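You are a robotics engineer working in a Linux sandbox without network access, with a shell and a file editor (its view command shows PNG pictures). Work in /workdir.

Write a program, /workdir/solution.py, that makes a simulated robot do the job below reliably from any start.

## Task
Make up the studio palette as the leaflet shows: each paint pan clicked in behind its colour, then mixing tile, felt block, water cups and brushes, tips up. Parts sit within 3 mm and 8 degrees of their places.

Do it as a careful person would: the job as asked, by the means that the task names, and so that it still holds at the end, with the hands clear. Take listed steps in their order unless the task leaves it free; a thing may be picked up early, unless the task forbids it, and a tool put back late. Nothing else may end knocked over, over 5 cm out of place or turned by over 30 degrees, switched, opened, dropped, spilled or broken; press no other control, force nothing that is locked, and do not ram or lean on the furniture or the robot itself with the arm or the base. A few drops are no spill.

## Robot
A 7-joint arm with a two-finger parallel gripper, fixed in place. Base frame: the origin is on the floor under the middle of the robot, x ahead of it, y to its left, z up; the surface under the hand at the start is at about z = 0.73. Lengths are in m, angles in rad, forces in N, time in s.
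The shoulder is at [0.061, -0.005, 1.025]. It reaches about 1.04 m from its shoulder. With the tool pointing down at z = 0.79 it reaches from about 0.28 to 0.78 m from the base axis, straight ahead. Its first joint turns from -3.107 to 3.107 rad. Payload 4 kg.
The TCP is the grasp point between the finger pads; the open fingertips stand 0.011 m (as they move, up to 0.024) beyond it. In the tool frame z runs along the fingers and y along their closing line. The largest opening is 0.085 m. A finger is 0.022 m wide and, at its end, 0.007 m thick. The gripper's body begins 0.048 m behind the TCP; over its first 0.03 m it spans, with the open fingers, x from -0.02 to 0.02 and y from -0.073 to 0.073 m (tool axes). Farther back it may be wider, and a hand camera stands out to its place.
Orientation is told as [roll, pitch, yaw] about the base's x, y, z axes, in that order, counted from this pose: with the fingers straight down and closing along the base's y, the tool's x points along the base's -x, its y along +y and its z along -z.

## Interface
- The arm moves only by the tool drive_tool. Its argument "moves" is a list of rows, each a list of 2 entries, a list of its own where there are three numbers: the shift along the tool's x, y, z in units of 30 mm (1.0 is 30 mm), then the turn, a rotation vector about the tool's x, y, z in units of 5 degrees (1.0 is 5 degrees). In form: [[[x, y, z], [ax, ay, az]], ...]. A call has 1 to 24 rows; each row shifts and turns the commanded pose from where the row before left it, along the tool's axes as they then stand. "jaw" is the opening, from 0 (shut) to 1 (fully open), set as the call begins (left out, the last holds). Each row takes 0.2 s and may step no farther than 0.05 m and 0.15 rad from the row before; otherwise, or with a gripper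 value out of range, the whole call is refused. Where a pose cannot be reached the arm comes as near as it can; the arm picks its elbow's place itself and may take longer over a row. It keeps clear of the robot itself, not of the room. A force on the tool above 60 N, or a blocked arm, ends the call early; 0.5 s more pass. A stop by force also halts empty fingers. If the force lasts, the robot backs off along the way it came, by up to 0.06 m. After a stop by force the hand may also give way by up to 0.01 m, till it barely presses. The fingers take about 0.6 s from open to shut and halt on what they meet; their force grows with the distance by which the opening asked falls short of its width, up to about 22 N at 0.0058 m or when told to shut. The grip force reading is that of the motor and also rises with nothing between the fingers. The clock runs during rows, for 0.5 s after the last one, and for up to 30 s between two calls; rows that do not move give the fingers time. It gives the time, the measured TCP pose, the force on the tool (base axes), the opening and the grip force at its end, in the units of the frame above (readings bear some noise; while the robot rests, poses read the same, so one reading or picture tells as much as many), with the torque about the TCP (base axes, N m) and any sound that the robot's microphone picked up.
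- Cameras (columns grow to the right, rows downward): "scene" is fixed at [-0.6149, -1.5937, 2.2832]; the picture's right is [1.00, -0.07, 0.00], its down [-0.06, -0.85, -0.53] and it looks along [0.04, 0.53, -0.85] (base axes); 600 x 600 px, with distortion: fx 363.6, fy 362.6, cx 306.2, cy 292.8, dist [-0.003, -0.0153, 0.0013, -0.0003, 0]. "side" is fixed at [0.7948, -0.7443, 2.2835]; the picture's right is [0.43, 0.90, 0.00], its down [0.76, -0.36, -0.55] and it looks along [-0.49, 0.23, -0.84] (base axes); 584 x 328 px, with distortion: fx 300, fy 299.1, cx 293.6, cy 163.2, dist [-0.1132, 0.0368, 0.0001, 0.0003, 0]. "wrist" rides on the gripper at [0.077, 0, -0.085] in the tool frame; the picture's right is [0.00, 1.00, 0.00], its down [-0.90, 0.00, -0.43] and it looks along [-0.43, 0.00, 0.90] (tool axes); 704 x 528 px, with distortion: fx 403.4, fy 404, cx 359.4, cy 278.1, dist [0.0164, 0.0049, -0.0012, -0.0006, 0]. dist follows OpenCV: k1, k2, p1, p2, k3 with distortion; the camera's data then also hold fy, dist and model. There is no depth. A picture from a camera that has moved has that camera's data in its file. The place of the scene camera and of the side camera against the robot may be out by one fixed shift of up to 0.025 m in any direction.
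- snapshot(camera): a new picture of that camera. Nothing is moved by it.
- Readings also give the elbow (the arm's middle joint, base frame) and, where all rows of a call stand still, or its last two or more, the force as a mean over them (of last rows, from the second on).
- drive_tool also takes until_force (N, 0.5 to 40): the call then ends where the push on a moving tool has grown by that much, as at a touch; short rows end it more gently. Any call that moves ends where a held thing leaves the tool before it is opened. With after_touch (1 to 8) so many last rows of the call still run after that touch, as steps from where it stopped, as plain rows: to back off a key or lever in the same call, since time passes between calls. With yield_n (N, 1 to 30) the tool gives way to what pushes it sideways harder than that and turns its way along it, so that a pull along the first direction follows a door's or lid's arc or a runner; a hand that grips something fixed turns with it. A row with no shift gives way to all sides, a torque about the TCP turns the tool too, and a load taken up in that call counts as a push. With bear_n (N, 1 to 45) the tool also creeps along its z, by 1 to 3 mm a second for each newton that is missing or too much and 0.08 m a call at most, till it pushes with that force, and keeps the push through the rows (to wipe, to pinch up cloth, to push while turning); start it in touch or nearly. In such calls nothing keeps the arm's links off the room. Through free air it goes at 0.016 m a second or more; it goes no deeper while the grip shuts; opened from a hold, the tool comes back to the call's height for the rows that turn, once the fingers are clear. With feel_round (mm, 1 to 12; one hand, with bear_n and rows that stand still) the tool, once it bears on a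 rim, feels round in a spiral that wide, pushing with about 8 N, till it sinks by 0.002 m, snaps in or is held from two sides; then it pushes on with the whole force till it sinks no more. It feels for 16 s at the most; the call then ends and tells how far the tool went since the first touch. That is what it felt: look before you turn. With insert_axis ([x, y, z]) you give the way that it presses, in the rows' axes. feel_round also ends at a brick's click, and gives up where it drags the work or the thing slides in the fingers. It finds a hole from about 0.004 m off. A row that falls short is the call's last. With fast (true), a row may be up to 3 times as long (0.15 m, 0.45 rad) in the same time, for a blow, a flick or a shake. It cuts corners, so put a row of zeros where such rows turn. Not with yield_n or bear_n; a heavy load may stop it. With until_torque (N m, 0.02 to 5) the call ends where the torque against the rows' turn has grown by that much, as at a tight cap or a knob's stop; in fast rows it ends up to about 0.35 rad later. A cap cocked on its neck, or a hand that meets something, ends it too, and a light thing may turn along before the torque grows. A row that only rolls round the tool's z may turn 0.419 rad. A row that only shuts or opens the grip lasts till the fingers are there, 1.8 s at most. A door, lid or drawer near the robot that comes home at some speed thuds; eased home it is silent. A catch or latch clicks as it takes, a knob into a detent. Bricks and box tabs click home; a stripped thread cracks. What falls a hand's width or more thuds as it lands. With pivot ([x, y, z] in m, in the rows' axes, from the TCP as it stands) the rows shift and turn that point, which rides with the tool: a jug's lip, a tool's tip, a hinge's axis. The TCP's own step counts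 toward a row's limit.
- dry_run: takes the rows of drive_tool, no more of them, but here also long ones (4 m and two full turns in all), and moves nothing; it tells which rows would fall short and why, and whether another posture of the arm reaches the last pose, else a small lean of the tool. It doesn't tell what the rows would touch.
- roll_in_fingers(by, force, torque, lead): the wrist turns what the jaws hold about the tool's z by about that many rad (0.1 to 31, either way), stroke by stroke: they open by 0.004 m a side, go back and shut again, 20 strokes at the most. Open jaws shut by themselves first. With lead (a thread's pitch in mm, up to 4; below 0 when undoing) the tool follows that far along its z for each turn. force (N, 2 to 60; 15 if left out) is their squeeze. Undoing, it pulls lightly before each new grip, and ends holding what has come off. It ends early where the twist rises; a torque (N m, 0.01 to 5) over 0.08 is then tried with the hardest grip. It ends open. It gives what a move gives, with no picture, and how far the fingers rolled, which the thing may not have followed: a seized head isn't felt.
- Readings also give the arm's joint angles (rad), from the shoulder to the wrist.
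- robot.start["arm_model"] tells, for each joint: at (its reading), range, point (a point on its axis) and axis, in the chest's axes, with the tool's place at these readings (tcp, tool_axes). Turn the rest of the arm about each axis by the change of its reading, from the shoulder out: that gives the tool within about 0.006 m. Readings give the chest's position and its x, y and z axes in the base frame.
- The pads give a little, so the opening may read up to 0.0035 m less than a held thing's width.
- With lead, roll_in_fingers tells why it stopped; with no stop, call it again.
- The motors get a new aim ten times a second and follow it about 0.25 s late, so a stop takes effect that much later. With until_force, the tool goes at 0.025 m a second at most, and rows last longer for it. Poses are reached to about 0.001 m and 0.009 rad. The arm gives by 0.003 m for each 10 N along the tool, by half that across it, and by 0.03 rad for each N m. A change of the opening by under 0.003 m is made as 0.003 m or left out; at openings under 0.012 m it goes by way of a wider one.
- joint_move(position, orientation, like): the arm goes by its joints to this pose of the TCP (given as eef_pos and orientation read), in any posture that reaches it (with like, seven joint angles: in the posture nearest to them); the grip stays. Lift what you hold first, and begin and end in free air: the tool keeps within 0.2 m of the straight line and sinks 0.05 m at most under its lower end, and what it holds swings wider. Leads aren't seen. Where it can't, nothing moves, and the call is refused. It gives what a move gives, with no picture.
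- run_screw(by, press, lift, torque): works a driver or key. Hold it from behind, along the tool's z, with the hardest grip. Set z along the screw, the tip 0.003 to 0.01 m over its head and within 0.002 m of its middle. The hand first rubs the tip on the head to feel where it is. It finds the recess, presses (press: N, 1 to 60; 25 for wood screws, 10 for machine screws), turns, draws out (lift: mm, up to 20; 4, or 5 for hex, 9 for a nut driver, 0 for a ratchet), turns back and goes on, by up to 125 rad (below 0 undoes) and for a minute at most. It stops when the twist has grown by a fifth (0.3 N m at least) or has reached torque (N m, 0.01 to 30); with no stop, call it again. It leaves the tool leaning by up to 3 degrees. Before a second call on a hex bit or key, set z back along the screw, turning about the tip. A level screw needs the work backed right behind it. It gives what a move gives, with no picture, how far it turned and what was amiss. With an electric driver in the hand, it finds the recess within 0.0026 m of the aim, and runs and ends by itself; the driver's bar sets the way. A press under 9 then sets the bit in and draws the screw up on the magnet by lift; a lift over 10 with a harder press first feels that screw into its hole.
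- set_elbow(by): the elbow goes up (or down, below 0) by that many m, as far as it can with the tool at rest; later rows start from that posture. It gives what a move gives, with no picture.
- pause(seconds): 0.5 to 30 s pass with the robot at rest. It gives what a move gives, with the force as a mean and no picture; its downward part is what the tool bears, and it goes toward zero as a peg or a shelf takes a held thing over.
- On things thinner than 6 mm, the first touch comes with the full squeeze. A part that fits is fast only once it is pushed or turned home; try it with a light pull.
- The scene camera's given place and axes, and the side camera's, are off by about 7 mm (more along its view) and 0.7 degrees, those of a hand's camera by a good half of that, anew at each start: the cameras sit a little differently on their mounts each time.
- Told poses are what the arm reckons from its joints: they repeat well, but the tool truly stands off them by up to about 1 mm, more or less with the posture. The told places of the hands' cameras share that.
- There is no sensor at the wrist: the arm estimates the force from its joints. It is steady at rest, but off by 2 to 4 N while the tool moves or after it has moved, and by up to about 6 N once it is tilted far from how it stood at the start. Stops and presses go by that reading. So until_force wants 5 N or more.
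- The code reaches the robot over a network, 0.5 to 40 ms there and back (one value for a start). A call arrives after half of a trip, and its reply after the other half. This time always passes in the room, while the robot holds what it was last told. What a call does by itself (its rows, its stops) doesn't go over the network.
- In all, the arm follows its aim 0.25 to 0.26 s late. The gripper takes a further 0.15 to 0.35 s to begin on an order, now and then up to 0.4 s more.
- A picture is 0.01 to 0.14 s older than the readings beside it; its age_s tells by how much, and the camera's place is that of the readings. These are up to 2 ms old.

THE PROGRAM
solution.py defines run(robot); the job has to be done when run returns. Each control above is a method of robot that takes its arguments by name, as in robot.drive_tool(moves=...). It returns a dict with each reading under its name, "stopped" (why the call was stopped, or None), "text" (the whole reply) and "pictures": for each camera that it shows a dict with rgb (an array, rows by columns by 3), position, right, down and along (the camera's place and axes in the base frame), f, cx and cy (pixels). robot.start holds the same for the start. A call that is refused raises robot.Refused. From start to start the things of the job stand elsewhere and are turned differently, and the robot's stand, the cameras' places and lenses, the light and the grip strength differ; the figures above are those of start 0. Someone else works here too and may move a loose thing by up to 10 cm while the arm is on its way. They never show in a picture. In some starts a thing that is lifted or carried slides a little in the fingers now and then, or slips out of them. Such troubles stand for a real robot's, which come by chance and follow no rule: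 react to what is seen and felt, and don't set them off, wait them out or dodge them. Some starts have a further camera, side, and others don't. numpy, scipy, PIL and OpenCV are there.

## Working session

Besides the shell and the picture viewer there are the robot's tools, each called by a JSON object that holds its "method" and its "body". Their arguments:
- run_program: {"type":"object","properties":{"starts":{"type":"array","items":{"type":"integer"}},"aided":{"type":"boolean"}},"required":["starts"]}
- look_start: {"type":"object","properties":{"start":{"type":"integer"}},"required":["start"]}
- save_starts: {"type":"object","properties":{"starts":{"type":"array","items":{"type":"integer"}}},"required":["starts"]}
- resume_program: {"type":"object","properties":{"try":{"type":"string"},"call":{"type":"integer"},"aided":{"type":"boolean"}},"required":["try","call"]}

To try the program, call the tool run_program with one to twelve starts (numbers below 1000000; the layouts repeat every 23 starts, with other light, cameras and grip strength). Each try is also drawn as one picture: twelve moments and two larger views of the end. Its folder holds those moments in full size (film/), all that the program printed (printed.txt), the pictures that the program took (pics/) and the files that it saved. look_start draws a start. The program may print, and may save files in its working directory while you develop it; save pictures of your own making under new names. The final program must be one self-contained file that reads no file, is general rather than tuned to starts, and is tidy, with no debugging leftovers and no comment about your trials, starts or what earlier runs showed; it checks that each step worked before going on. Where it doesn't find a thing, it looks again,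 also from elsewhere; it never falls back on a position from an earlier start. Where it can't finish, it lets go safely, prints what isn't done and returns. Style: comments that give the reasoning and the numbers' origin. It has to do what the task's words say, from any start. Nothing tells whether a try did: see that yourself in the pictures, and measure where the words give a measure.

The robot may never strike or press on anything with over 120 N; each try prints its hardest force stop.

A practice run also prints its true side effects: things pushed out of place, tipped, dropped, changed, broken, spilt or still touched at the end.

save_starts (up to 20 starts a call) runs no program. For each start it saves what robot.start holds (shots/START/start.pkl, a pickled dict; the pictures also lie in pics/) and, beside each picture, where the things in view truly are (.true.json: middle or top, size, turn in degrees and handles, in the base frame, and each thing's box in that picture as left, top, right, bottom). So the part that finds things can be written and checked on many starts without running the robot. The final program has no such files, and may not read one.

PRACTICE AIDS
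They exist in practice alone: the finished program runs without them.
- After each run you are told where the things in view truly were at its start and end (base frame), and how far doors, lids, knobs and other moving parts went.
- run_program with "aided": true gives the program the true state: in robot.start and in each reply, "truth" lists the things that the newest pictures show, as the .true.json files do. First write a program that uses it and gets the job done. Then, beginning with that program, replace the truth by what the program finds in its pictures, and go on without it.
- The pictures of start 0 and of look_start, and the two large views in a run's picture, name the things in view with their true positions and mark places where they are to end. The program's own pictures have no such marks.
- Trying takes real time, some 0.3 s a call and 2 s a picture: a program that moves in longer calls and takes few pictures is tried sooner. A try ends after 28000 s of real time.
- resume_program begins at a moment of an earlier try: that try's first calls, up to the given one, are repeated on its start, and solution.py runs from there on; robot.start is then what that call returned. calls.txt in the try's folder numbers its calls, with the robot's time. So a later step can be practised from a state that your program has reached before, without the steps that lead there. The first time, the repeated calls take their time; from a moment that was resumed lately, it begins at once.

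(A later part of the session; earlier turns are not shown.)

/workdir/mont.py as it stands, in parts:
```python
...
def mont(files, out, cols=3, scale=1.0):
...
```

View /workdir/v/a.png

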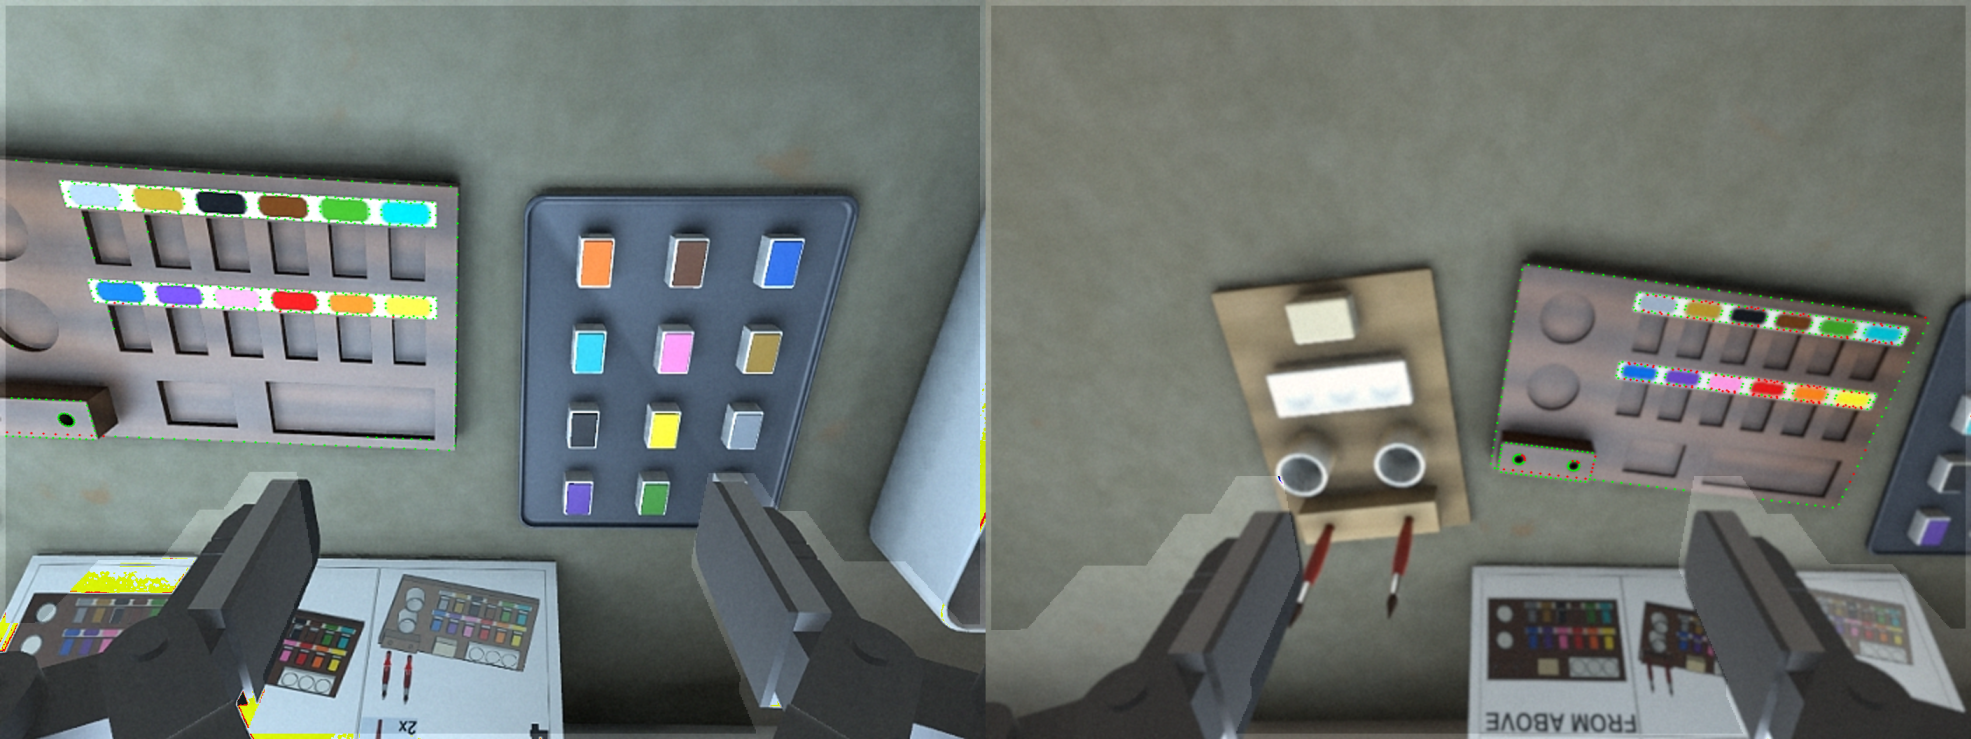

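```bash
cd /workdir && ls -la . src runs && cat src/a_geom.py src/b_shapes.py src/c_kit.py
```

```text
.:
total 72
drwxr-xr-x  8 agent agent 4096 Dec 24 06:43 .
drwxr-xr-x 22 root  root  4096 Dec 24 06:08 ..
-rw-r--r--  1 agent agent 1422 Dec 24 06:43 dev.py
-rw-r--r--  1 agent agent 2182 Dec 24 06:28 exp_base.py
-rw-r--r--  1 agent agent 1573 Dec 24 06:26 fit2.py
-rw-r--r--  1 agent agent 5698 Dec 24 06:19 fitgeo.py
-rw-r--r--  1 agent agent 1021 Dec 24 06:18 geo.py
-rw-r--r--  1 agent agent  620 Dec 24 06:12 mont.py
drwxr-xr-x  2 agent agent 4096 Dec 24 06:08 pics
drwxr-xr-x  6 agent agent 4096 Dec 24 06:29 runs
drwxr-xr-x 25 agent agent 4096 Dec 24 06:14 shots
-rw-r--r--  1 agent agent 4350 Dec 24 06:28 solution.py
drwxr-xr-x  2 agent agent 4096 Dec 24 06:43 src
drwxr-xr-x  3 agent agent 4096 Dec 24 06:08 start0
-rw-r--r--  1 agent agent  773 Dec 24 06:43 t1.py
drwxr-xr-x  2 agent agent 4096 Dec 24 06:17 v

runs:
total 24
drwxr-xr-x 6 agent agent 4096 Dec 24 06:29 .
drwxr-xr-x 8 agent agent 4096 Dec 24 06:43 ..
drwxr-xr-x 3 agent agent 4096 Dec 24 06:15 003_start1
drwxr-xr-x 4 agent agent 4096 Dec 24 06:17 004_start0
drwxr-xr-x 4 agent agent 4096 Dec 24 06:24 005_start0
drwxr-xr-x 4 agent agent 4096 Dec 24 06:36 006_start0

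src:
total 32
drwxr-xr-x 2 agent agent 4096 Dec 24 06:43 .
drwxr-xr-x 8 agent agent 4096 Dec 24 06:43 ..
-rw-r--r-- 1 agent agent 2020 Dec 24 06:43 a_geom.py
-rw-r--r-- 1 agent agent 3147 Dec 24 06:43 b_shapes.py
-rw-r--r-- 1 agent agent 2951 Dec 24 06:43 c_kit.py
-rw-r--r-- 1 agent agent 8899 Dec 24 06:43 d_view.py
import itertools
from dataclasses import dataclass

import cv2
import numpy as np
from scipy.ndimage import gaussian_filter1d, maximum_filter
from scipy.optimize import least_squares, linear_sum_assignment
from scipy.spatial.transform import Rotation

MM = 1e-3
DEG = np.pi / 180
UP = np.array([0.0, 0.0, 1.0])
inv = np.linalg.inv
norm = np.linalg.norm


class Trouble(Exception):
    """A step did not work; the message says what was seen or felt."""


# ---------------------------------------------------------------------------
# Poses are 4 x 4 matrices.

def pose(place=(0, 0, 0), turn=(0, 0, 0)):
    """The pose at a place, turned by a rotation vector."""
    frame = np.eye(4)
    frame[:3, :3] = Rotation.from_rotvec(turn).as_matrix()
    frame[:3, 3] = place
    return frame


def level_pose(place, yaw=0.0):
    return pose(place, UP * yaw)


def shifted(frame, shift):
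    """The pose shifted along the base's axes."""
    return pose(shift) @ frame


def at_height(frame, z):
    return shifted(frame, UP * (z - frame[2, 3]))


def nudged(frame, step):
    """The pose after a shift and a turn along its own axes (six numbers)."""
    return frame @ pose(step[:3], step[3:])


def step_between(a, b):
    """The six numbers that nudge pose a into pose b."""
    change = inv(a) @ b
    return np.r_[change[:3, 3], Rotation.from_matrix(change[:3, :3]).as_rotvec()]


def between(a, b, share):
    """A pose on the straight way from a to b."""
    return nudged(a, share * step_between(a, b))


def put(frame, points):
    return np.asarray(points) @ frame[:3, :3].T + frame[:3, 3]


def yaw_of(frame):
    return np.arctan2(frame[1, 0], frame[0, 0])


def tilt_of(frame):
    return np.arccos(np.clip(frame[2, 2], -1, 1))


def wrap(angle, period=2 * np.pi):
    return (angle + period / 2) % period - period / 2


def unit(vectors):
    return vectors / np.maximum(norm(vectors, axis=-1, keepdims=True), 1e-12)


def box_corners(low, high):
    return np.array(list(itertools.product(*zip(low, high))))


# ---------------------------------------------------------------------------
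# Outlines. A shape, as the camera sees it, is a table with one row for each sample of an edge:
# its place, its direction, the way to the inside, and how the inside differs from the outside.

BRIGHT, DARK, RED, ANY = range(4)
PLACE, ALONG, INWARD, CONTRAST = slice(0, 3), slice(3, 6), slice(6, 9), 9


def edge_rows(places, along, inward, contrast):
    rows = np.zeros((len(places), 10))
    rows[:, PLACE], rows[:, ALONG], rows[:, INWARD] = places, along, inward
    rows[:, CONTRAST] = contrast
    return rows


def rectangle(middle, size, contrast, pitch, corner):
    """The four sides of a level rectangle, sampled every `pitch` and `corner` short of the ends."""
    sides = []
    for along, across in ((0, 1), (1, 0)):
        half = size[along] / 2 - corner
        steps = np.linspace(-half, half, max(2, round(2 * half / pitch) + 1))
        for side in (-1, 1):
            outward = side * np.eye(3)[across]
            places = middle + np.outer(steps, np.eye(3)[along]) + outward * size[across] / 2
            sides.append(edge_rows(places, np.eye(3)[along], -outward, contrast))
    return np.vstack(sides)


def circle(middle, radius, contrast, count):
    angles = np.arange(count) * 2 * np.pi / count
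    outward = np.c_[np.cos(angles), np.sin(angles), np.zeros(count)]
    return edge_rows(middle + radius * outward, np.cross(UP, outward), -outward, contrast)


def facing(rows, eye):
    """The samples whose outer side is turned to the eye."""
    return rows[np.sum((eye - rows[:, PLACE]) * rows[:, INWARD], axis=1) < 0]


def box_silhouette(size, radius, eye, contrast, pitch):
    """The outline of a box with rounded edges that stands on the origin. It is the outline of the
    box's sharp core, pushed out by the radius at right angles to the line of sight."""
    core = np.array(size) / 2 - radius
    middle = UP * size[2] / 2
    edges = []
    for axis, signs in itertools.product(range(3), itertools.product((-1, 1), repeat=2)):
        along = np.eye(3)[axis]
        quadrant = np.insert(np.array(signs, float), axis, 0)
        half = core[axis] - radius
        steps = np.linspace(-half, half, max(2, round(2 * half / pitch) + 1))
        places = middle + quadrant * core + np.outer(steps, along)
        outward = unit(np.cross(along, places[0] - eye))
        outward *= np.sign(outward @ quadrant)
        if np.all(outward * quadrant >= 0):
            edges.append(edge_rows(places + radius * outward, along, -outward, contrast))
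    return np.vstack(edges)


def lathe_silhouette(profile, eye, contrast, pitch):
    """The two sides of a thing turned about z, from its profile of (height, radius) pairs."""
    heights = np.arange(profile[0, 0], profile[-1, 0], pitch)
    radii = np.interp(heights, *profile.T)
    flare = np.gradient(radii, heights)
    sideways = unit(np.cross(UP, eye))
    return np.vstack([edge_rows(np.outer(heights, UP) + np.outer(radii, outward),
                                UP + np.outer(flare, outward), -outward, contrast)
                      for outward in (sideways, -sideways)])


# ---------------------------------------------------------------------------
# The kit. All sizes were measured on the kit itself, from several sides with the wrist camera.
# The palette's frame lies in the middle of its top face, with x to the user's right and y away
# from the user. A part's frame lies in the middle of its foot, with x along its length.

PALETTE_SIZE = np.array([310, 176, 20]) * MM
RECESS_DEPTH = 6 * MM
POCKETS = [np.array([x, y, 0]) * MM for y in (8.1, -47.9) for x in range(-125, 51, 35)]
STRIPS = [np.array([-37.5, y, 0.3]) * MM for y in (-16, -72)]
SWATCHES = [np.array([x, y, 0.3]) * MM for y in (-16, -72) for x in range(-125, 51, 35)]
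TILE_RECESS = np.array([-85, 60, 0]) * MM
FELT_RECESS = np.array([18, 60, 0]) * MM
CUP_RECESSES = [np.array([115, y, 0]) * MM for y in (6, -52)]
HOLDER = np.array([74.5, 49, 0]) * MM, np.array([150.5, 77, 22]) * MM
BRUSH_HOLES = [np.array([x, 63, 22]) * MM for x in (135, 90)]

STRIP_EDGES = np.vstack([rectangle(middle, (210 * MM, 14 * MM), BRIGHT, 5 * MM, 2 * MM)
                         for middle in STRIPS])
SWATCH_EDGES = np.vstack([rectangle(middle, (28 * MM, 11.8 * MM), DARK, 6 * MM, 4.5 * MM)
                          for middle in SWATCHES])
HOLE_EDGES = np.vstack([circle(middle, 4.7 * MM, DARK, 16) for middle in BRUSH_HOLES])
BORDER_EDGES = np.vstack([
    rectangle(np.zeros(3), PALETTE_SIZE, ANY, 8 * MM, 4 * MM),
    rectangle(np.mean(HOLDER, axis=0) + UP * 11 * MM, HOLDER[1] - HOLDER[0], ANY, 4 * MM, 3 * MM)])
RECESS_EDGES = np.vstack(
    [rectangle(middle, (20.9 * MM, 30.9 * MM), DARK, 6 * MM, 4 * MM) for middle in POCKETS]
    + [rectangle(TILE_RECESS, (112 * MM, 40 * MM), DARK, 6 * MM, 4 * MM),
       rectangle(FELT_RECESS, (47.9 * MM, 33.9 * MM), DARK, 6 * MM, 4 * MM)]
    + [circle(middle, 20.75 * MM, DARK, 32) for middle in CUP_RECESSES])


def palette_outline(eye):
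    """A recess's rim shows only where the dark wall under it is seen at least 3 pixels wide."""
    sight = eye - RECESS_EDGES[:, PLACE]
    wall_angle = RECESS_DEPTH * np.sum(sight * RECESS_EDGES[:, INWARD], axis=1) / np.sum(sight ** 2, axis=1)
    return np.vstack([STRIP_EDGES, SWATCH_EDGES, HOLE_EDGES, BORDER_EDGES,
                      RECESS_EDGES[wall_angle > 3 / 400]])


def finger_reach(opening):
    """How far the fingertips stand beyond the TCP; they swing back as they open (found by touch)."""
    return np.interp(opening, np.array([0, 20, 40, 60, 85]) * MM, np.array([24, 24.2, 22.5, 19, 11]) * MM)


def finger_boxes(opening):
    """Both fingers as boxes in the tool frame: the pad, its carrier, and the links above."""
    tip, inner = finger_reach(opening), opening / 2
    right = [((-11, 0, -38), (11, 7.5, 0)), ((-11, 0, -38), (11, 12, -12)),
             ((-14, 0, -55), (14, 19, -28)), ((-20, 0, -75), (20, 38, -45))]
    right = np.array(right) * MM + [0, inner, tip]
    left = np.sort(right * [1, -1, 1], axis=1)
    return np.vstack([right, left])
```

```bash
cd /workdir && cat src/d_view.py dev.py t1.py exp_base.py mont.py
```

```text
# ---------------------------------------------------------------------------
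# Seeing

class View:
    """One picture of the wrist camera. `mount` corrects the camera's told pose."""

    def __init__(self, picture, mount, tool, opening):
        self.rgb = picture["rgb"].astype(np.float32)
        self.focal = np.array([picture["f"], picture.get("fy", picture["f"])])
        self.centre = np.array([picture["cx"], picture["cy"]])
        self.distortion = picture.get("dist", np.zeros(5))
        axes = np.stack([picture["right"], picture["down"], picture["along"]], axis=1)
        self.told = pose(picture["position"], Rotation.from_matrix(axes).as_rotvec())
        self.camera = self.told @ mount
        self.tool = tool
        # Every paint, the woods and the desk lack at least one primary, so the weakest channel
        # sets white things off from all of them. Redness is a ratio, which shade leaves alone.
        self.whiteness = self.rgb.min(axis=2)
        self.redness = np.log((self.rgb[..., 0] + 15) / (self.rgb[..., 1] + 15))
        self.layers = np.dstack([self.whiteness, 100 * self.redness])
        self.hand = [put(tool, box_corners(low, high)) for low, high in finger_boxes(opening)]

    def project(self, points):
        seen = put(inv(self.camera), points)
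        x, y = np.moveaxis(seen[..., :2] / np.maximum(seen[..., 2:], 5 * MM), -1, 0)
        k1, k2, p1, p2, k3 = self.distortion
        r2 = np.minimum(x * x + y * y, 4.0)
        gain = 1 + r2 * (k1 + r2 * (k2 + r2 * k3))
        bent = [x * gain + 2 * p1 * x * y + p2 * (r2 + 2 * x * x),
                y * gain + 2 * p2 * x * y + p1 * (r2 + 2 * y * y)]
        return np.stack(bent, axis=-1) * self.focal + self.centre

    def point_at(self, pixel, z):
        """Where a pixel's ray meets the height z (the slight distortion is left out)."""
        ray = self.camera[:3, :3] @ np.r_[(pixel - self.centre) / self.focal, 1]
        return self.camera[:3, 3] + ray * (z - self.camera[2, 3]) / min(ray[2], -0.05)

    def eye_in(self, frame):
        return put(inv(frame), self.camera[:3, 3])

    @staticmethod
    def sample(image, pixels, border=cv2.BORDER_REPLICATE):
        return cv2.remap(image, pixels.astype(np.float32), None, cv2.INTER_LINEAR, borderMode=border)

    def open_area(self, bodies):
        """1 where the picture is clear of its border and of these bodies (sets of corners)."""
        area = np.zeros(self.whiteness.shape, np.float32)
        area[1:-1, 1:-1] = 1
        for corners in bodies:
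            pixels = np.clip(self.project(corners), -3000, 3000).astype(np.int32)
            cv2.fillConvexPoly(area, cv2.convexHull(pixels), 0)
        return cv2.erode(area, np.ones((7, 7), np.uint8))

    def colour(self, frame, size):
        """The median colour of a rectangle about a pose's origin."""
        x, y = np.meshgrid(*(np.linspace(-side / 2, side / 2, 9) for side in size))
        pixels = self.project(put(frame, np.dstack([x, y, 0 * x])))
        return np.median(self.sample(self.rgb, pixels), axis=(0, 1))

    def find_edges(self, frame, rows, reach, area):
        """Looks `reach` pixels to both sides of each sample of an outline for its edge. Gives the
        samples that are in view, their normals in the picture, the pixels where the edges lie,
        and which of them were found."""
        pixels = self.project(put(frame, rows[:, PLACE]))
        rows = rows[self.sample(area, pixels[None], cv2.BORDER_CONSTANT)[0] > 0.99]
        if not len(rows):
            return rows, np.zeros((0, 2)), np.zeros((0, 2)), np.zeros(0, bool)
        pixels, along, inward = (self.project(put(frame, rows[:, PLACE] + 0.1 * MM * way))
                                 for way in (0, rows[:, ALONG], rows[:, INWARD]))
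        along = unit(along - pixels)
        normals = along[:, ::-1] * [-1, 1]
        normals *= np.sign(np.sum(normals * (inward - pixels), axis=1))[:, None]

        # Four parallel scans are averaged against the grain; slopes are in levels per pixel.
        offsets = np.arange(-reach - 2.5, reach + 2.6, 0.5)
        scans = [pixels[:, None] + offsets[:, None] * normals[:, None] + beside * along[:, None]
                 for beside in (-1.5, -0.5, 0.5, 1.5)]
        profiles = np.mean([np.dstack([self.sample(self.layers, scan), self.sample(self.rgb, scan)])
                            for scan in scans], axis=0)
        slopes = 2 * gaussian_filter1d(profiles, 1.5, axis=1, order=1)
        kinds = [slopes[..., 0], -slopes[..., 0], slopes[..., 1], norm(slopes[..., 2:], axis=2) / 1.7]
        strength = np.choose(rows[:, CONTRAST].astype(int)[:, None], kinds)[:, 4:-4]
        offsets = offsets[5:-5]

        before, here, after = strength[:, :-2], strength[:, 1:-1], strength[:, 2:]
        peaks = (here >= before) & (here > after) & (here > 2.5)
        merit = peaks * np.sqrt(np.abs(here)) * np.exp(-0.5 * (offsets / reach) ** 2)
        best = np.arange(len(rows)), merit.argmax(axis=1)
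        bend = np.minimum(before[best] - 2 * here[best] + after[best], -1e-6)
        found = offsets[best[1]] + 0.25 * (before[best] - after[best]) / bend
        return rows, normals, pixels + found[:, None] * normals, peaks[best]


@dataclass
class Fit:
    frame: np.ndarray
    agreement: float    # share of the outline in view that lies within a pixel of an edge
    in_view: float      # share of the outline that is in view


def fit_outline(view, outline, guess, doubt, bodies=(), reach=6.0, start=None):
    """Fits a pose so that outline(eye) lies on the picture's edges. `doubt` holds six standard
    deviations of the guess, along and about its axes; `bodies` hide what lies behind them."""
    area = view.open_area(bodies)
    step = np.zeros(6) if start is None else step_between(guess, start)
    for span in np.maximum(np.round(2 * reach * 0.65 ** np.arange(6)) / 2, 2.0):
        frame = nudged(guess, step)
        rows, normals, edges, found = view.find_edges(frame, outline(view.eye_in(frame)), span, area)
        if found.sum() < 6:
            return Fit(guess, 0.0, 0.0)

        def misses(trial):
            pixels = view.project(put(nudged(guess, trial), rows[:, PLACE]))
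            return np.sum((pixels - edges) * normals, axis=1)

        slopes = np.stack([misses(step + change) - misses(step) for change in 1e-5 * np.eye(6)], 1) / 1e-5
        for _ in range(4):
            # Edges are good to 0.3 pixel, but neighbours err alike, so each counts as 0.7.
            miss = misses(step)
            weighted = slopes.T * found / (1 + (miss / (0.3 * span)) ** 2) / 0.7 ** 2
            step = step - np.linalg.solve(weighted @ slopes + np.diag(doubt ** -2.0),
                                          weighted @ miss + step / doubt ** 2)
    frame = nudged(guess, step)
    return Fit(frame, np.mean(found & (np.abs(misses(step)) < 1)),
               len(rows) / len(outline(view.eye_in(frame))))


def search_plane(view, rows, z, yaws, cell, count):
    """Rough poses at which a flat pattern of BRIGHT and DARK edges shows at the height z. The
    picture is redrawn as a map of that plane, and its slopes, all cut to about the same strength,
    are correlated with the pattern at each yaw."""
    height, width = view.whiteness.shape
    spread = np.array([view.point_at(corner, z) for corner in box_corners((0, 0), (width, height))])
    below = view.camera[:2, 3]
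    low = np.maximum(spread.min(axis=0)[:2], below - 0.3)
    high = np.minimum(spread.max(axis=0)[:2], below + 0.3)
    x, y = np.meshgrid(np.arange(low[0], high[0], cell), np.arange(low[1], high[1], cell))
    pixels = view.project(np.dstack([x, y, np.full_like(x, z)]))
    chart = cv2.GaussianBlur(np.log(view.sample(view.whiteness, pixels) + 20), (0, 0), 0.8)
    slopes = np.array(np.gradient(chart))[::-1]
    slopes *= view.sample(view.open_area(view.hand), pixels, cv2.BORDER_CONSTANT)
    slopes /= norm(slopes, axis=0) + 0.03

    half = int(norm(rows[:, :2], axis=1).max() / cell) + 3
    sign = np.where(rows[:, CONTRAST] == DARK, -1, 1) / len(rows)
    best, best_yaw = np.zeros(chart.shape), np.zeros(chart.shape)
    for yaw in yaws:
        turn = level_pose((0, 0, 0), yaw)
        column, row = (np.round(put(turn, rows[:, PLACE])[:, :2] / cell).astype(int) + half).T
        score = 0
        for slope, inward in zip(slopes, put(turn, rows[:, INWARD]).T):
            kernel = np.zeros((2 * half + 1,) * 2, np.float32)
            np.add.at(kernel, (row, column), sign * inward)
            score = score + cv2.filter2D(slope, -1, kernel, borderType=cv2.BORDER_CONSTANT)
        best_yaw[score > best] = yaw
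        best = np.maximum(best, score)
    peaks = np.argwhere((best == maximum_filter(best, int(12 * MM / cell))) & (best > 0.12))
    peaks = sorted(map(tuple, peaks), key=lambda peak: -best[peak])[:count]
    return [level_pose((x[peak], y[peak], z), best_yaw[peak]) for peak in peaks]


import glob, json, pickle, numpy as np, cv2
def load_src():
    return ''.join(open(f).read() for f in sorted(glob.glob('/workdir/src/*.py')))
exec(compile(load_src(),'core','exec'))
from mont import mont
R0=np.diag([-1.,1,-1])
def tool_from(r):
    T=np.eye(4); T[:3,:3]=Rotation.from_euler('xyz',r['orientation']).as_matrix()@R0; T[:3,3]=r['eef_pos']; return T
def start_view(s,mount=np.eye(4)):
    d=pickle.load(open(f'/workdir/shots/{s}/start.pkl','rb'))
    return View(d['pictures']['wrist'],mount,tool_from(d),d['grip_width'])
def truth(s):
    T={}
    for c in ['scene','wrist','side']:
        try:
            for t in json.load(open(f'/workdir/shots/{s}/pics/000_{c}.true.json'))['things']: T[(t['name'],tuple(t['centre']))]=t
        except FileNotFoundError: pass
    return list(T.values())
def canvas(v,k=2): return cv2.resize(v.rgb[:,:,::-1].astype(np.uint8),None,fx=k,fy=k,interpolation=cv2.INTER_CUBIC)
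def draw(im,v,frame,outline,k=2,col=(0,255,0),bodies=None):
    rows=outline(v.eye_in(frame))
    if bodies is not None:
        rows,n,e,f=v.find_edges(frame,rows,2,v.open_area(bodies))
        px=v.project(put(frame,rows[:,PLACE])); good=f&(np.abs(((px-e)*n).sum(1))<1)
    else: px=v.project(put(frame,rows[:,PLACE])); good=np.ones(len(px),bool)
    for u,g in zip(px,good):
        cv2.circle(im,tuple(int(a) for a in np.clip((u+0.5)*k*8-4,-1e5,1e5)),8,col if g else (0,0,255),-1,cv2.LINE_AA,3)
from dev import *
import time
pat=np.vstack([STRIP_EDGES,SWATCH_EDGES])*np.r_[1,1,0,np.ones(7)]
ims=[]
for s in range(23):
    v=start_view(s); t=time.time()
    c=search_plane(v,pat,0.75,np.arange(-170,-9,2)*DEG,2*MM,4)
    t1=time.time()-t
    F=[fit_outline(v,palette_outline,g,np.r_[[5*MM]*3,.01,.01,.05],v.hand,6) for g in c]
    tr=truth(s)[0]
    print(s,round(t1,1),round(time.time()-t,1),tr['centre'][:2],tr['yaw'],[(np.round((f.frame[:3,3]-[*tr['centre'][:2],0.75])*1e3).tolist(),round(yaw_of(f.frame)/DEG),round(f.agreement,2),round(f.in_view,2)) for f in F[:3]])
    if s in(0,9):
        im=canvas(v); draw(im,v,F[0].frame,palette_outline,bodies=v.hand); a=cv2.resize(v.open_area(v.hand),None,fx=2,fy=2); im[a<.5]+=30; ims.append(im)
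mont(ims,'v/a.png',2,0.7)
import numpy as np, pickle, time
from scipy.spatial.transform import Rotation as Rot
R0=np.diag([-1.,1,-1])
def rot_of(o): return Rot.from_euler('xyz',o).as_matrix()@R0
def hand(yaw,lean=0): return rot_of([0,-np.radians(lean),np.radians(yaw)])
def skew(v): return np.array([[0,-v[2],v[1]],[v[2],0,-v[0]],[-v[1],v[0],0]])
class Arm:
    def __init__(s,robot):
        s.r=robot; s.last=robot.start; s.log=[]
        s.ap,s.aR=s.p,s.R; s.N=np.diag([4e-4**2]*3+[3e-3**2]*3); s.C=s.N.copy()
    @property
    def p(s): return np.array(s.last['eef_pos'])
    @property
    def R(s): return rot_of(s.last['orientation'])
    def go(s,p,R=None,step=0.04,rest=0,**kw):
        p=np.array(p,float); R=s.aR if R is None else R
        p0,R0_=s.ap,s.aR
        rv=Rot.from_matrix(R0_.T@R).as_rotvec()
        n=int(max(1,np.ceil(np.linalg.norm(p-p0)/step),np.ceil(np.linalg.norm(rv)/0.13)))
        rows=[];Rc=R0_
        for i in range(n):
            rows.append([list(Rc.T@(p-p0)/n/0.03),list(np.degrees(rv/n)/5)])
            Rc=Rc@Rot.from_rotvec(rv/n).as_matrix()
        rows+=[[[0,0,0],[0,0,0]]]*rest
        for i in range(0,len(rows),24):
            s.last=s.r.drive_tool(moves=rows[i:i+24],**kw)
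        F=np.eye(6); F[:3,3:]=-skew(p-p0); s.C=F@s.C@F.T+s.N*0.003
        if s.last['stopped'] or 'out of reach' in s.last['text']:
            s.C[:3,:3]+=np.eye(3)*1e-2
            if 'measured' in (s.last['stopped'] or '') or np.linalg.norm(rv)>0.01: s.C[3:,3:]+=np.eye(3)
        e=np.r_[s.p-p,Rot.from_matrix(s.R@R.T).as_rotvec()]
        K=s.C@np.linalg.inv(s.C+s.N); d=K@e; s.C=s.C-K@s.C
        s.ap,s.aR=p+d[:3],Rot.from_rotvec(d[3:]).as_matrix()@R
        l=s.last
        print('go',np.round(p,4),'err',np.round(e[:3]*1e3,1),np.round(e[3:]*1e3,0),'adj',np.round(d*1e3,1),(l['stopped'] or '')[:50],l['time_s'],l['ft_force'],l.get('mean force'),l['grip_width'],l['gripper_force'],l.get('heard'),l['joint angles'],[x for x in l['text'].split('\n') if 'reach' in x or 'heard' in x])
    def snap(s,tag=''):
        r=s.r.snapshot(camera='wrist'); r['tag']=tag; r['state']={k:v for k,v in s.last.items() if k not in('pictures','truth')}
        s.log.append(r)
        return r
import sys, cv2, numpy as np
def mont(files, out, cols=3, scale=1.0):
    ims=[cv2.imread(f) if isinstance(f,str) else f for f in files]
    h=max(i.shape[0] for i in ims); w=max(i.shape[1] for i in ims)
    rows=(len(ims)+cols-1)//cols
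    M=np.zeros((rows*h,cols*w,3),np.uint8)
    for k,i in enumerate(ims):
        M[k//cols*h:k//cols*h+i.shape[0],k%cols*w:k%cols*w+i.shape[1]]=i
    if scale!=1: M=cv2.resize(M,None,fx=scale,fy=scale,interpolation=cv2.INTER_AREA if scale<1 else cv2.INTER_CUBIC)
    cv2.imwrite(out,M)
if __name__=='__main__':
    mont(sys.argv[4:],sys.argv[1],int(sys.argv[2]),float(sys.argv[3]))
```

```bash
cd /workdir && cat solution.py && ls runs/006_start0 runs/006_start0/film start0/pics && python -c "
from dev import *
L=pickle.load(open('runs/006_start0/log.pkl','rb'))
for i,l in enumerate(L): print(i,l['tag'],l['state']['eef_pos'],l['state']['orientation'],l['state']['grip_width'])
print(L[0]['pictures']['wrist'].keys()); print(L[0]['text']); print(L[3]['state']['text'])
"
```

```text
import numpy as np, pickle, time
from scipy.spatial.transform import Rotation as Rot
R0=np.diag([-1.,1,-1])
def rot_of(o): return Rot.from_euler('xyz',o).as_matrix()@R0
def hand(yaw,lean=0): return rot_of([0,-np.radians(lean),np.radians(yaw)])
def skew(v): return np.array([[0,-v[2],v[1]],[v[2],0,-v[0]],[-v[1],v[0],0]])
class Arm:
    def __init__(s,robot):
        s.r=robot; s.last=robot.start; s.log=[]
        s.ap,s.aR=s.p,s.R; s.N=np.diag([4e-4**2]*3+[3e-3**2]*3); s.C=s.N.copy()
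    @property
    def p(s): return np.array(s.last['eef_pos'])
    @property
    def R(s): return rot_of(s.last['orientation'])
    def go(s,p,R=None,step=0.04,rest=0,**kw):
        p=np.array(p,float); R=s.aR if R is None else R
        p0,R0_=s.ap,s.aR
        rv=Rot.from_matrix(R0_.T@R).as_rotvec()
        n=int(max(1,np.ceil(np.linalg.norm(p-p0)/step),np.ceil(np.linalg.norm(rv)/0.13)))
        rows=[];Rc=R0_
        for i in range(n):
            rows.append([list(Rc.T@(p-p0)/n/0.03),list(np.degrees(rv/n)/5)])
            Rc=Rc@Rot.from_rotvec(rv/n).as_matrix()
        rows+=[[[0,0,0],[0,0,0]]]*rest
        for i in range(0,len(rows),24):
            s.last=s.r.drive_tool(moves=rows[i:i+24],**kw)
        F=np.eye(6); F[:3,3:]=-skew(p-p0); s.C=F@s.C@F.T+s.N*0.003
        if s.last['stopped'] or 'out of reach' in s.last['text']:
            s.C[:3,:3]+=np.eye(3)*1e-2
            if 'measured' in (s.last['stopped'] or '') or np.linalg.norm(rv)>0.01: s.C[3:,3:]+=np.eye(3)
        e=np.r_[s.p-p,Rot.from_matrix(s.R@R.T).as_rotvec()]
        K=s.C@np.linalg.inv(s.C+s.N); d=K@e; s.C=s.C-K@s.C
        s.ap,s.aR=p+d[:3],Rot.from_rotvec(d[3:]).as_matrix()@R
        l=s.last
        print('go',np.round(p,4),'err',np.round(e[:3]*1e3,1),np.round(e[3:]*1e3,0),'adj',np.round(d*1e3,1),(l['stopped'] or '')[:50],l['time_s'],l['ft_force'],l.get('mean force'),l['grip_width'],l['gripper_force'],l.get('heard'),l['joint angles'],[x for x in l['text'].split('\n') if 'reach' in x or 'heard' in x])
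    def snap(s,tag=''):
        r=s.r.snapshot(camera='wrist'); r['tag']=tag; r['state']={k:v for k,v in s.last.items() if k not in('pictures','truth')}
        s.log.append(r)
        return r
def ext(w): return np.interp(w,[0,.02,.04,.06,.085],[.024,.0242,.0225,.019,.011])
def run(robot):
    a=Arm(robot)
    yaw=np.radians(-92.64); c,s=np.cos(yaw),np.sin(yaw)
    def pal(x,y): return np.array([0.5661+c*x-s*y,0.0633+s*x+c*y,0])
    Z=np.array([0,0,1.])
    def job(name,src,zt,w,R1,dst,zfoot,R2,safe,push,clear=0.012):
        print('==',name)
        src=np.array([*src,0]); 
        a.go([a.ap[0],a.ap[1],max(a.ap[2],safe)])
        a.go(src+Z*safe,R1,rest=2,jaw=(w+clear)/0.085); a.snap(name+' look')
        a.go(src+Z*(zt+0.03),R1,rest=1); a.snap(name+' near')
        a.go(src+Z*zt,R1,step=0.015)
        a.go(src+Z*zt,R1,jaw=0); a.snap(name+' grip')
        a.go(src+Z*safe,R1,step=0.02); a.snap(name+' lifted')
        a.go(dst+Z*safe,R2)
        h=zt-zfoot
        rim=0.772 if name=='brush' else 0.75
        a.go(dst+Z*(h+rim+0.008),R2,step=0.02,rest=1); a.snap(name+' hover')
        a.go(dst+Z*(h+rim+0.003),R2,step=0.002)
        a.go(dst+Z*(h+0.735),R2,step=0.003,until_force=6); print('foot at',a.p[2]-h); a.snap(name+' touch')
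        if push:
            for k in range(6):
                a.go(a.ap-Z*0.0012,R2,rest=2); print('foot at',a.p[2]-h)
                if a.last['ft_force'][2]>22: break
        a.go(a.ap,R2,jaw=(w+0.006)/0.085,rest=1); a.snap(name+' open')
        a.go([a.ap[0],a.ap[1],safe],R2,step=0.02,rest=1); a.snap(name+' left')
    def lean(l): return np.array([-np.sin(np.radians(l))*0.02,0,0])
    job('red',(0.702-0.005,0.416),0.7675,0.02,hand(0,15),pal(-0.055,0.008-0.005),0.734,hand(-2.64,15),0.81,True)
    job('orange',(0.528,0.304),0.7655,0.02,hand(0),pal(-0.090,0.008),0.734,hand(-2.64),0.81,True)
    job('tile',(0.583,-0.221),0.768,0.038,hand(-95),pal(-0.085,0.06),0.738,hand(-92.64),0.90,False)
    job('felt',(0.511,-0.195),0.770,0.032,hand(-20),pal(0.018,0.06),0.738,hand(-92.64),0.88,False)
    job('cup',(0.64,-0.265),0.780,0.04,hand(-20),pal(0.115,0.006),0.738,hand(-2.64),0.90,False)
    job('brush',(0.703,-0.266),0.830,0.012,hand(-20,30),pal(0.135,0.063),0.738,hand(-20,30),0.93,False,0.02)
    a.go([0.56,0.06,0.95],hand(0),jaw=1,rest=2); a.snap('end')
    pickle.dump(a.log,open('log.pkl','wb'))
runs/006_start0:
calls.txt
film
film.png
log.pkl
pics
printed.txt
solution.py

runs/006_start0/film:
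00_0s.png
01_12s.png
02_23s.png
03_34s.png
04_45s.png
05_58s.png
06_70s.png
07_81s.png
08_92s.png
09_103s.png
10_115s.png
11_125s.png

start0/pics:
000_scene.json
000_scene.png
000_side.json
000_side.png
000_wrist.json
000_wrist.png
0 red look [0.6972, 0.4153, 0.8104] [0.004, -0.262, -0.003] 0.0316
1 red near [0.6968, 0.4158, 0.7978] [0.004, -0.262, -0.005] 0.0316
2 red grip [0.6973, 0.4157, 0.7676] [-0.006, -0.26, 0.007] 0.0199
3 red lifted [0.6971, 0.4161, 0.8095] [0.002, -0.26, -0.004] 0.0199
4 red hover [0.5718, 0.1175, 0.7915] [-0.002, -0.26, -0.048] 0.0199
5 red touch [0.5721, 0.1184, 0.7824] [-0.002, -0.26, -0.048] 0.0199
6 red open [0.5717, 0.1179, 0.7759] [-0.002, -0.259, -0.048] 0.026
7 red left [0.5718, 0.1182, 0.8086] [-0.002, -0.26, -0.047] 0.026
8 orange look [0.5279, 0.3039, 0.809] [0.0, 0.0, 0.001] 0.0319
9 orange near [0.5282, 0.304, 0.7946] [0.0, 0.0, 0.001] 0.0319
10 orange grip [0.5279, 0.3037, 0.7653] [0.0, 0.0, 0.001] 0.0199
11 orange lifted [0.5287, 0.3037, 0.8099] [0.002, 0.0, 0.001] 0.0199
12 orange hover [0.5779, 0.1528, 0.7889] [0.002, 0.0, -0.046] 0.0199
13 orange touch [0.5789, 0.1525, 0.7807] [0.002, 0.002, -0.046] 0.0199
14 orange open [0.5786, 0.1539, 0.7748] [0.0, -0.005, -0.045] 0.0256
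15 orange left [0.578, 0.1522, 0.8068] [0.0, 0.004, -0.045] 0.026
16 tile look [0.5835, -0.2218, 0.8965] [-0.003, 0.002, -1.654] 0.0499
17 tile near [0.5829, -0.2204, 0.796] [-0.005, 0.0, -1.654] 0.0499
18 tile grip [0.5831, -0.2211, 0.7669] [0.002, 0.002, -1.663] 0.0379
19 tile lifted [0.5825, -0.2205, 0.8989] [0.002, 0.002, -1.663] 0.0379
20 tile hover [0.6297, 0.1457, 0.7865] [0.0, 0.0, -1.614] 0.0379
21 tile touch [0.6295, 0.1457, 0.7732] [0.0, -0.002, -1.614] 0.0379
22 tile open [0.6295, 0.1457, 0.7732] [0.0, -0.002, -1.614] 0.0444
23 tile left [0.6301, 0.1455, 0.9001] [0.0, 0.0, -1.614] 0.0444
24 felt look [0.511, -0.195, 0.8808] [0.002, -0.004, -0.35] 0.0444
25 felt near [0.5109, -0.1948, 0.7994] [0.0, -0.002, -0.35] 0.0444
26 felt grip [0.5107, -0.1952, 0.7698] [0.0, -0.002, -0.35] 0.0319
27 felt lifted [0.5101, -0.1946, 0.8801] [0.002, -0.002, -0.352] 0.0319
28 felt hover [0.6248, 0.0423, 0.7897] [0.0, 0.0, -1.62] 0.0319
29 felt touch [0.6257, 0.0425, 0.7794] [0.003, 0.002, -1.619] 0.0319
30 felt open [0.6258, 0.0425, 0.7795] [0.003, 0.002, -1.619] 0.0379
31 felt left [0.6253, 0.0423, 0.8803] [0.003, 0.002, -1.619] 0.0379
32 cup look [0.64, -0.2653, 0.9006] [0.0, -0.002, -0.354] 0.052
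33 cup near [0.6401, -0.2655, 0.8104] [0.0, -0.002, -0.354] 0.052
34 cup grip [0.6395, -0.2655, 0.7805] [0.0, -0.002, -0.349] 0.0391
35 cup lifted [0.64, -0.2647, 0.9004] [0.0, -0.002, -0.347] 0.0391
36 cup hover [0.5672, -0.0521, 0.7993] [-0.004, -0.002, -0.049] 0.0391
37 cup touch [0.5663, -0.0521, 0.7876] [-0.004, 0.0, -0.051] 0.0391
38 cup open [0.5664, -0.052, 0.7878] [-0.004, 0.0, -0.051] 0.0464
39 cup left [0.5672, -0.0523, 0.9004] [-0.004, -0.002, -0.051] 0.0464
40 brush look [0.7029, -0.2665, 0.9305] [0.0, -0.518, -0.349] 0.0324
41 brush near [0.7035, -0.2662, 0.8602] [0.0, -0.522, -0.349] 0.0324
42 brush grip [0.7034, -0.2663, 0.8295] [0.0, -0.522, -0.349] 0.0115
43 brush lifted [0.7027, -0.2658, 0.9299] [0.0, -0.52, -0.349] 0.0115
44 brush hover [0.6226, -0.0744, 0.872] [0.0, -0.522, -0.349] 0.0115
45 brush touch [0.6237, -0.0744, 0.8415] [0.0, -0.52, -0.349] 0.0115
46 brush open [0.6237, -0.0745, 0.8414] [0.0, -0.52, -0.349] 0.0184
47 brush left [0.6237, -0.0742, 0.9298] [0.002, -0.52, -0.351] 0.0184
48 end [0.56, 0.0595, 0.9505] [-0.002, -0.002, 0.002] 0.0852
dict_keys(['position', 'right', 'down', 'along', 'f', 'cx', 'cy', 'fy', 'dist', 'model', 'age_s', 'rgb'])
taken
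time_s: 8.3
eef_pos: [0.6971, 0.4161, 0.8095]
orientation: [0.002, -0.26, -0.004]
ft_force: [0.1, 0.3, -0.9]
moment: [-0.04, -0.06, 0.06]
grip_width: 0.0199
gripper_force: 21.4
joint angles: [0.56, 1.206, -0.309, 0.616, 0.485, 1.157, 2.337]
elbow: [0.3949, 0.2041, 1.177]
joints allow a turn about the tool's z of: [5.76, -0.698]
chest position: [0.0, 0.0, 1.0248]
chest axes: [[1.0, 0.0, 0.0], [0.0, 1.0, 0.0], [0.0, 0.0, 1.0]]
```

View /workdir/start0/pics/000_wrist.png

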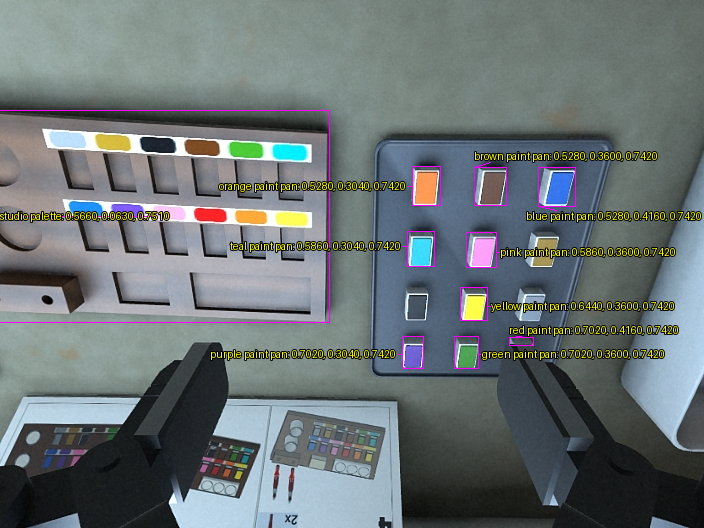

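View /workdir/start0/pics/000_side.png

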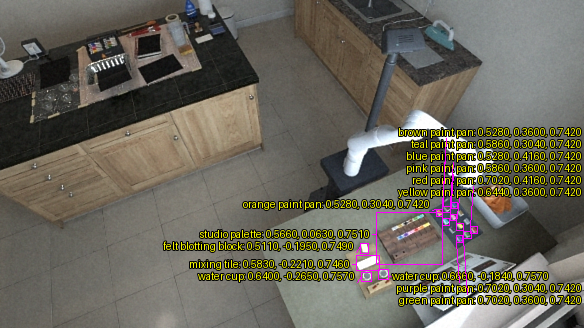

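```bash
cd /workdir && python -c "
from dev import *
L=pickle.load(open('runs/006_start0/log.pkl','rb'))
im=lambda i:L[i]['pictures']['wrist']['rgb'][:,:,::-1].copy()
mont([im(i) for i in (0,1,2,4,5,7)],'v/a.png',3,0.9)
mont([im(i) for i in (16,18,20,24,26,28)],'v/b.png',3,0.9)
mont([im(i) for i in (32,34,36,40,42,44)],'v/c.png',3,0.9)
"
```

```text
(no output)
```

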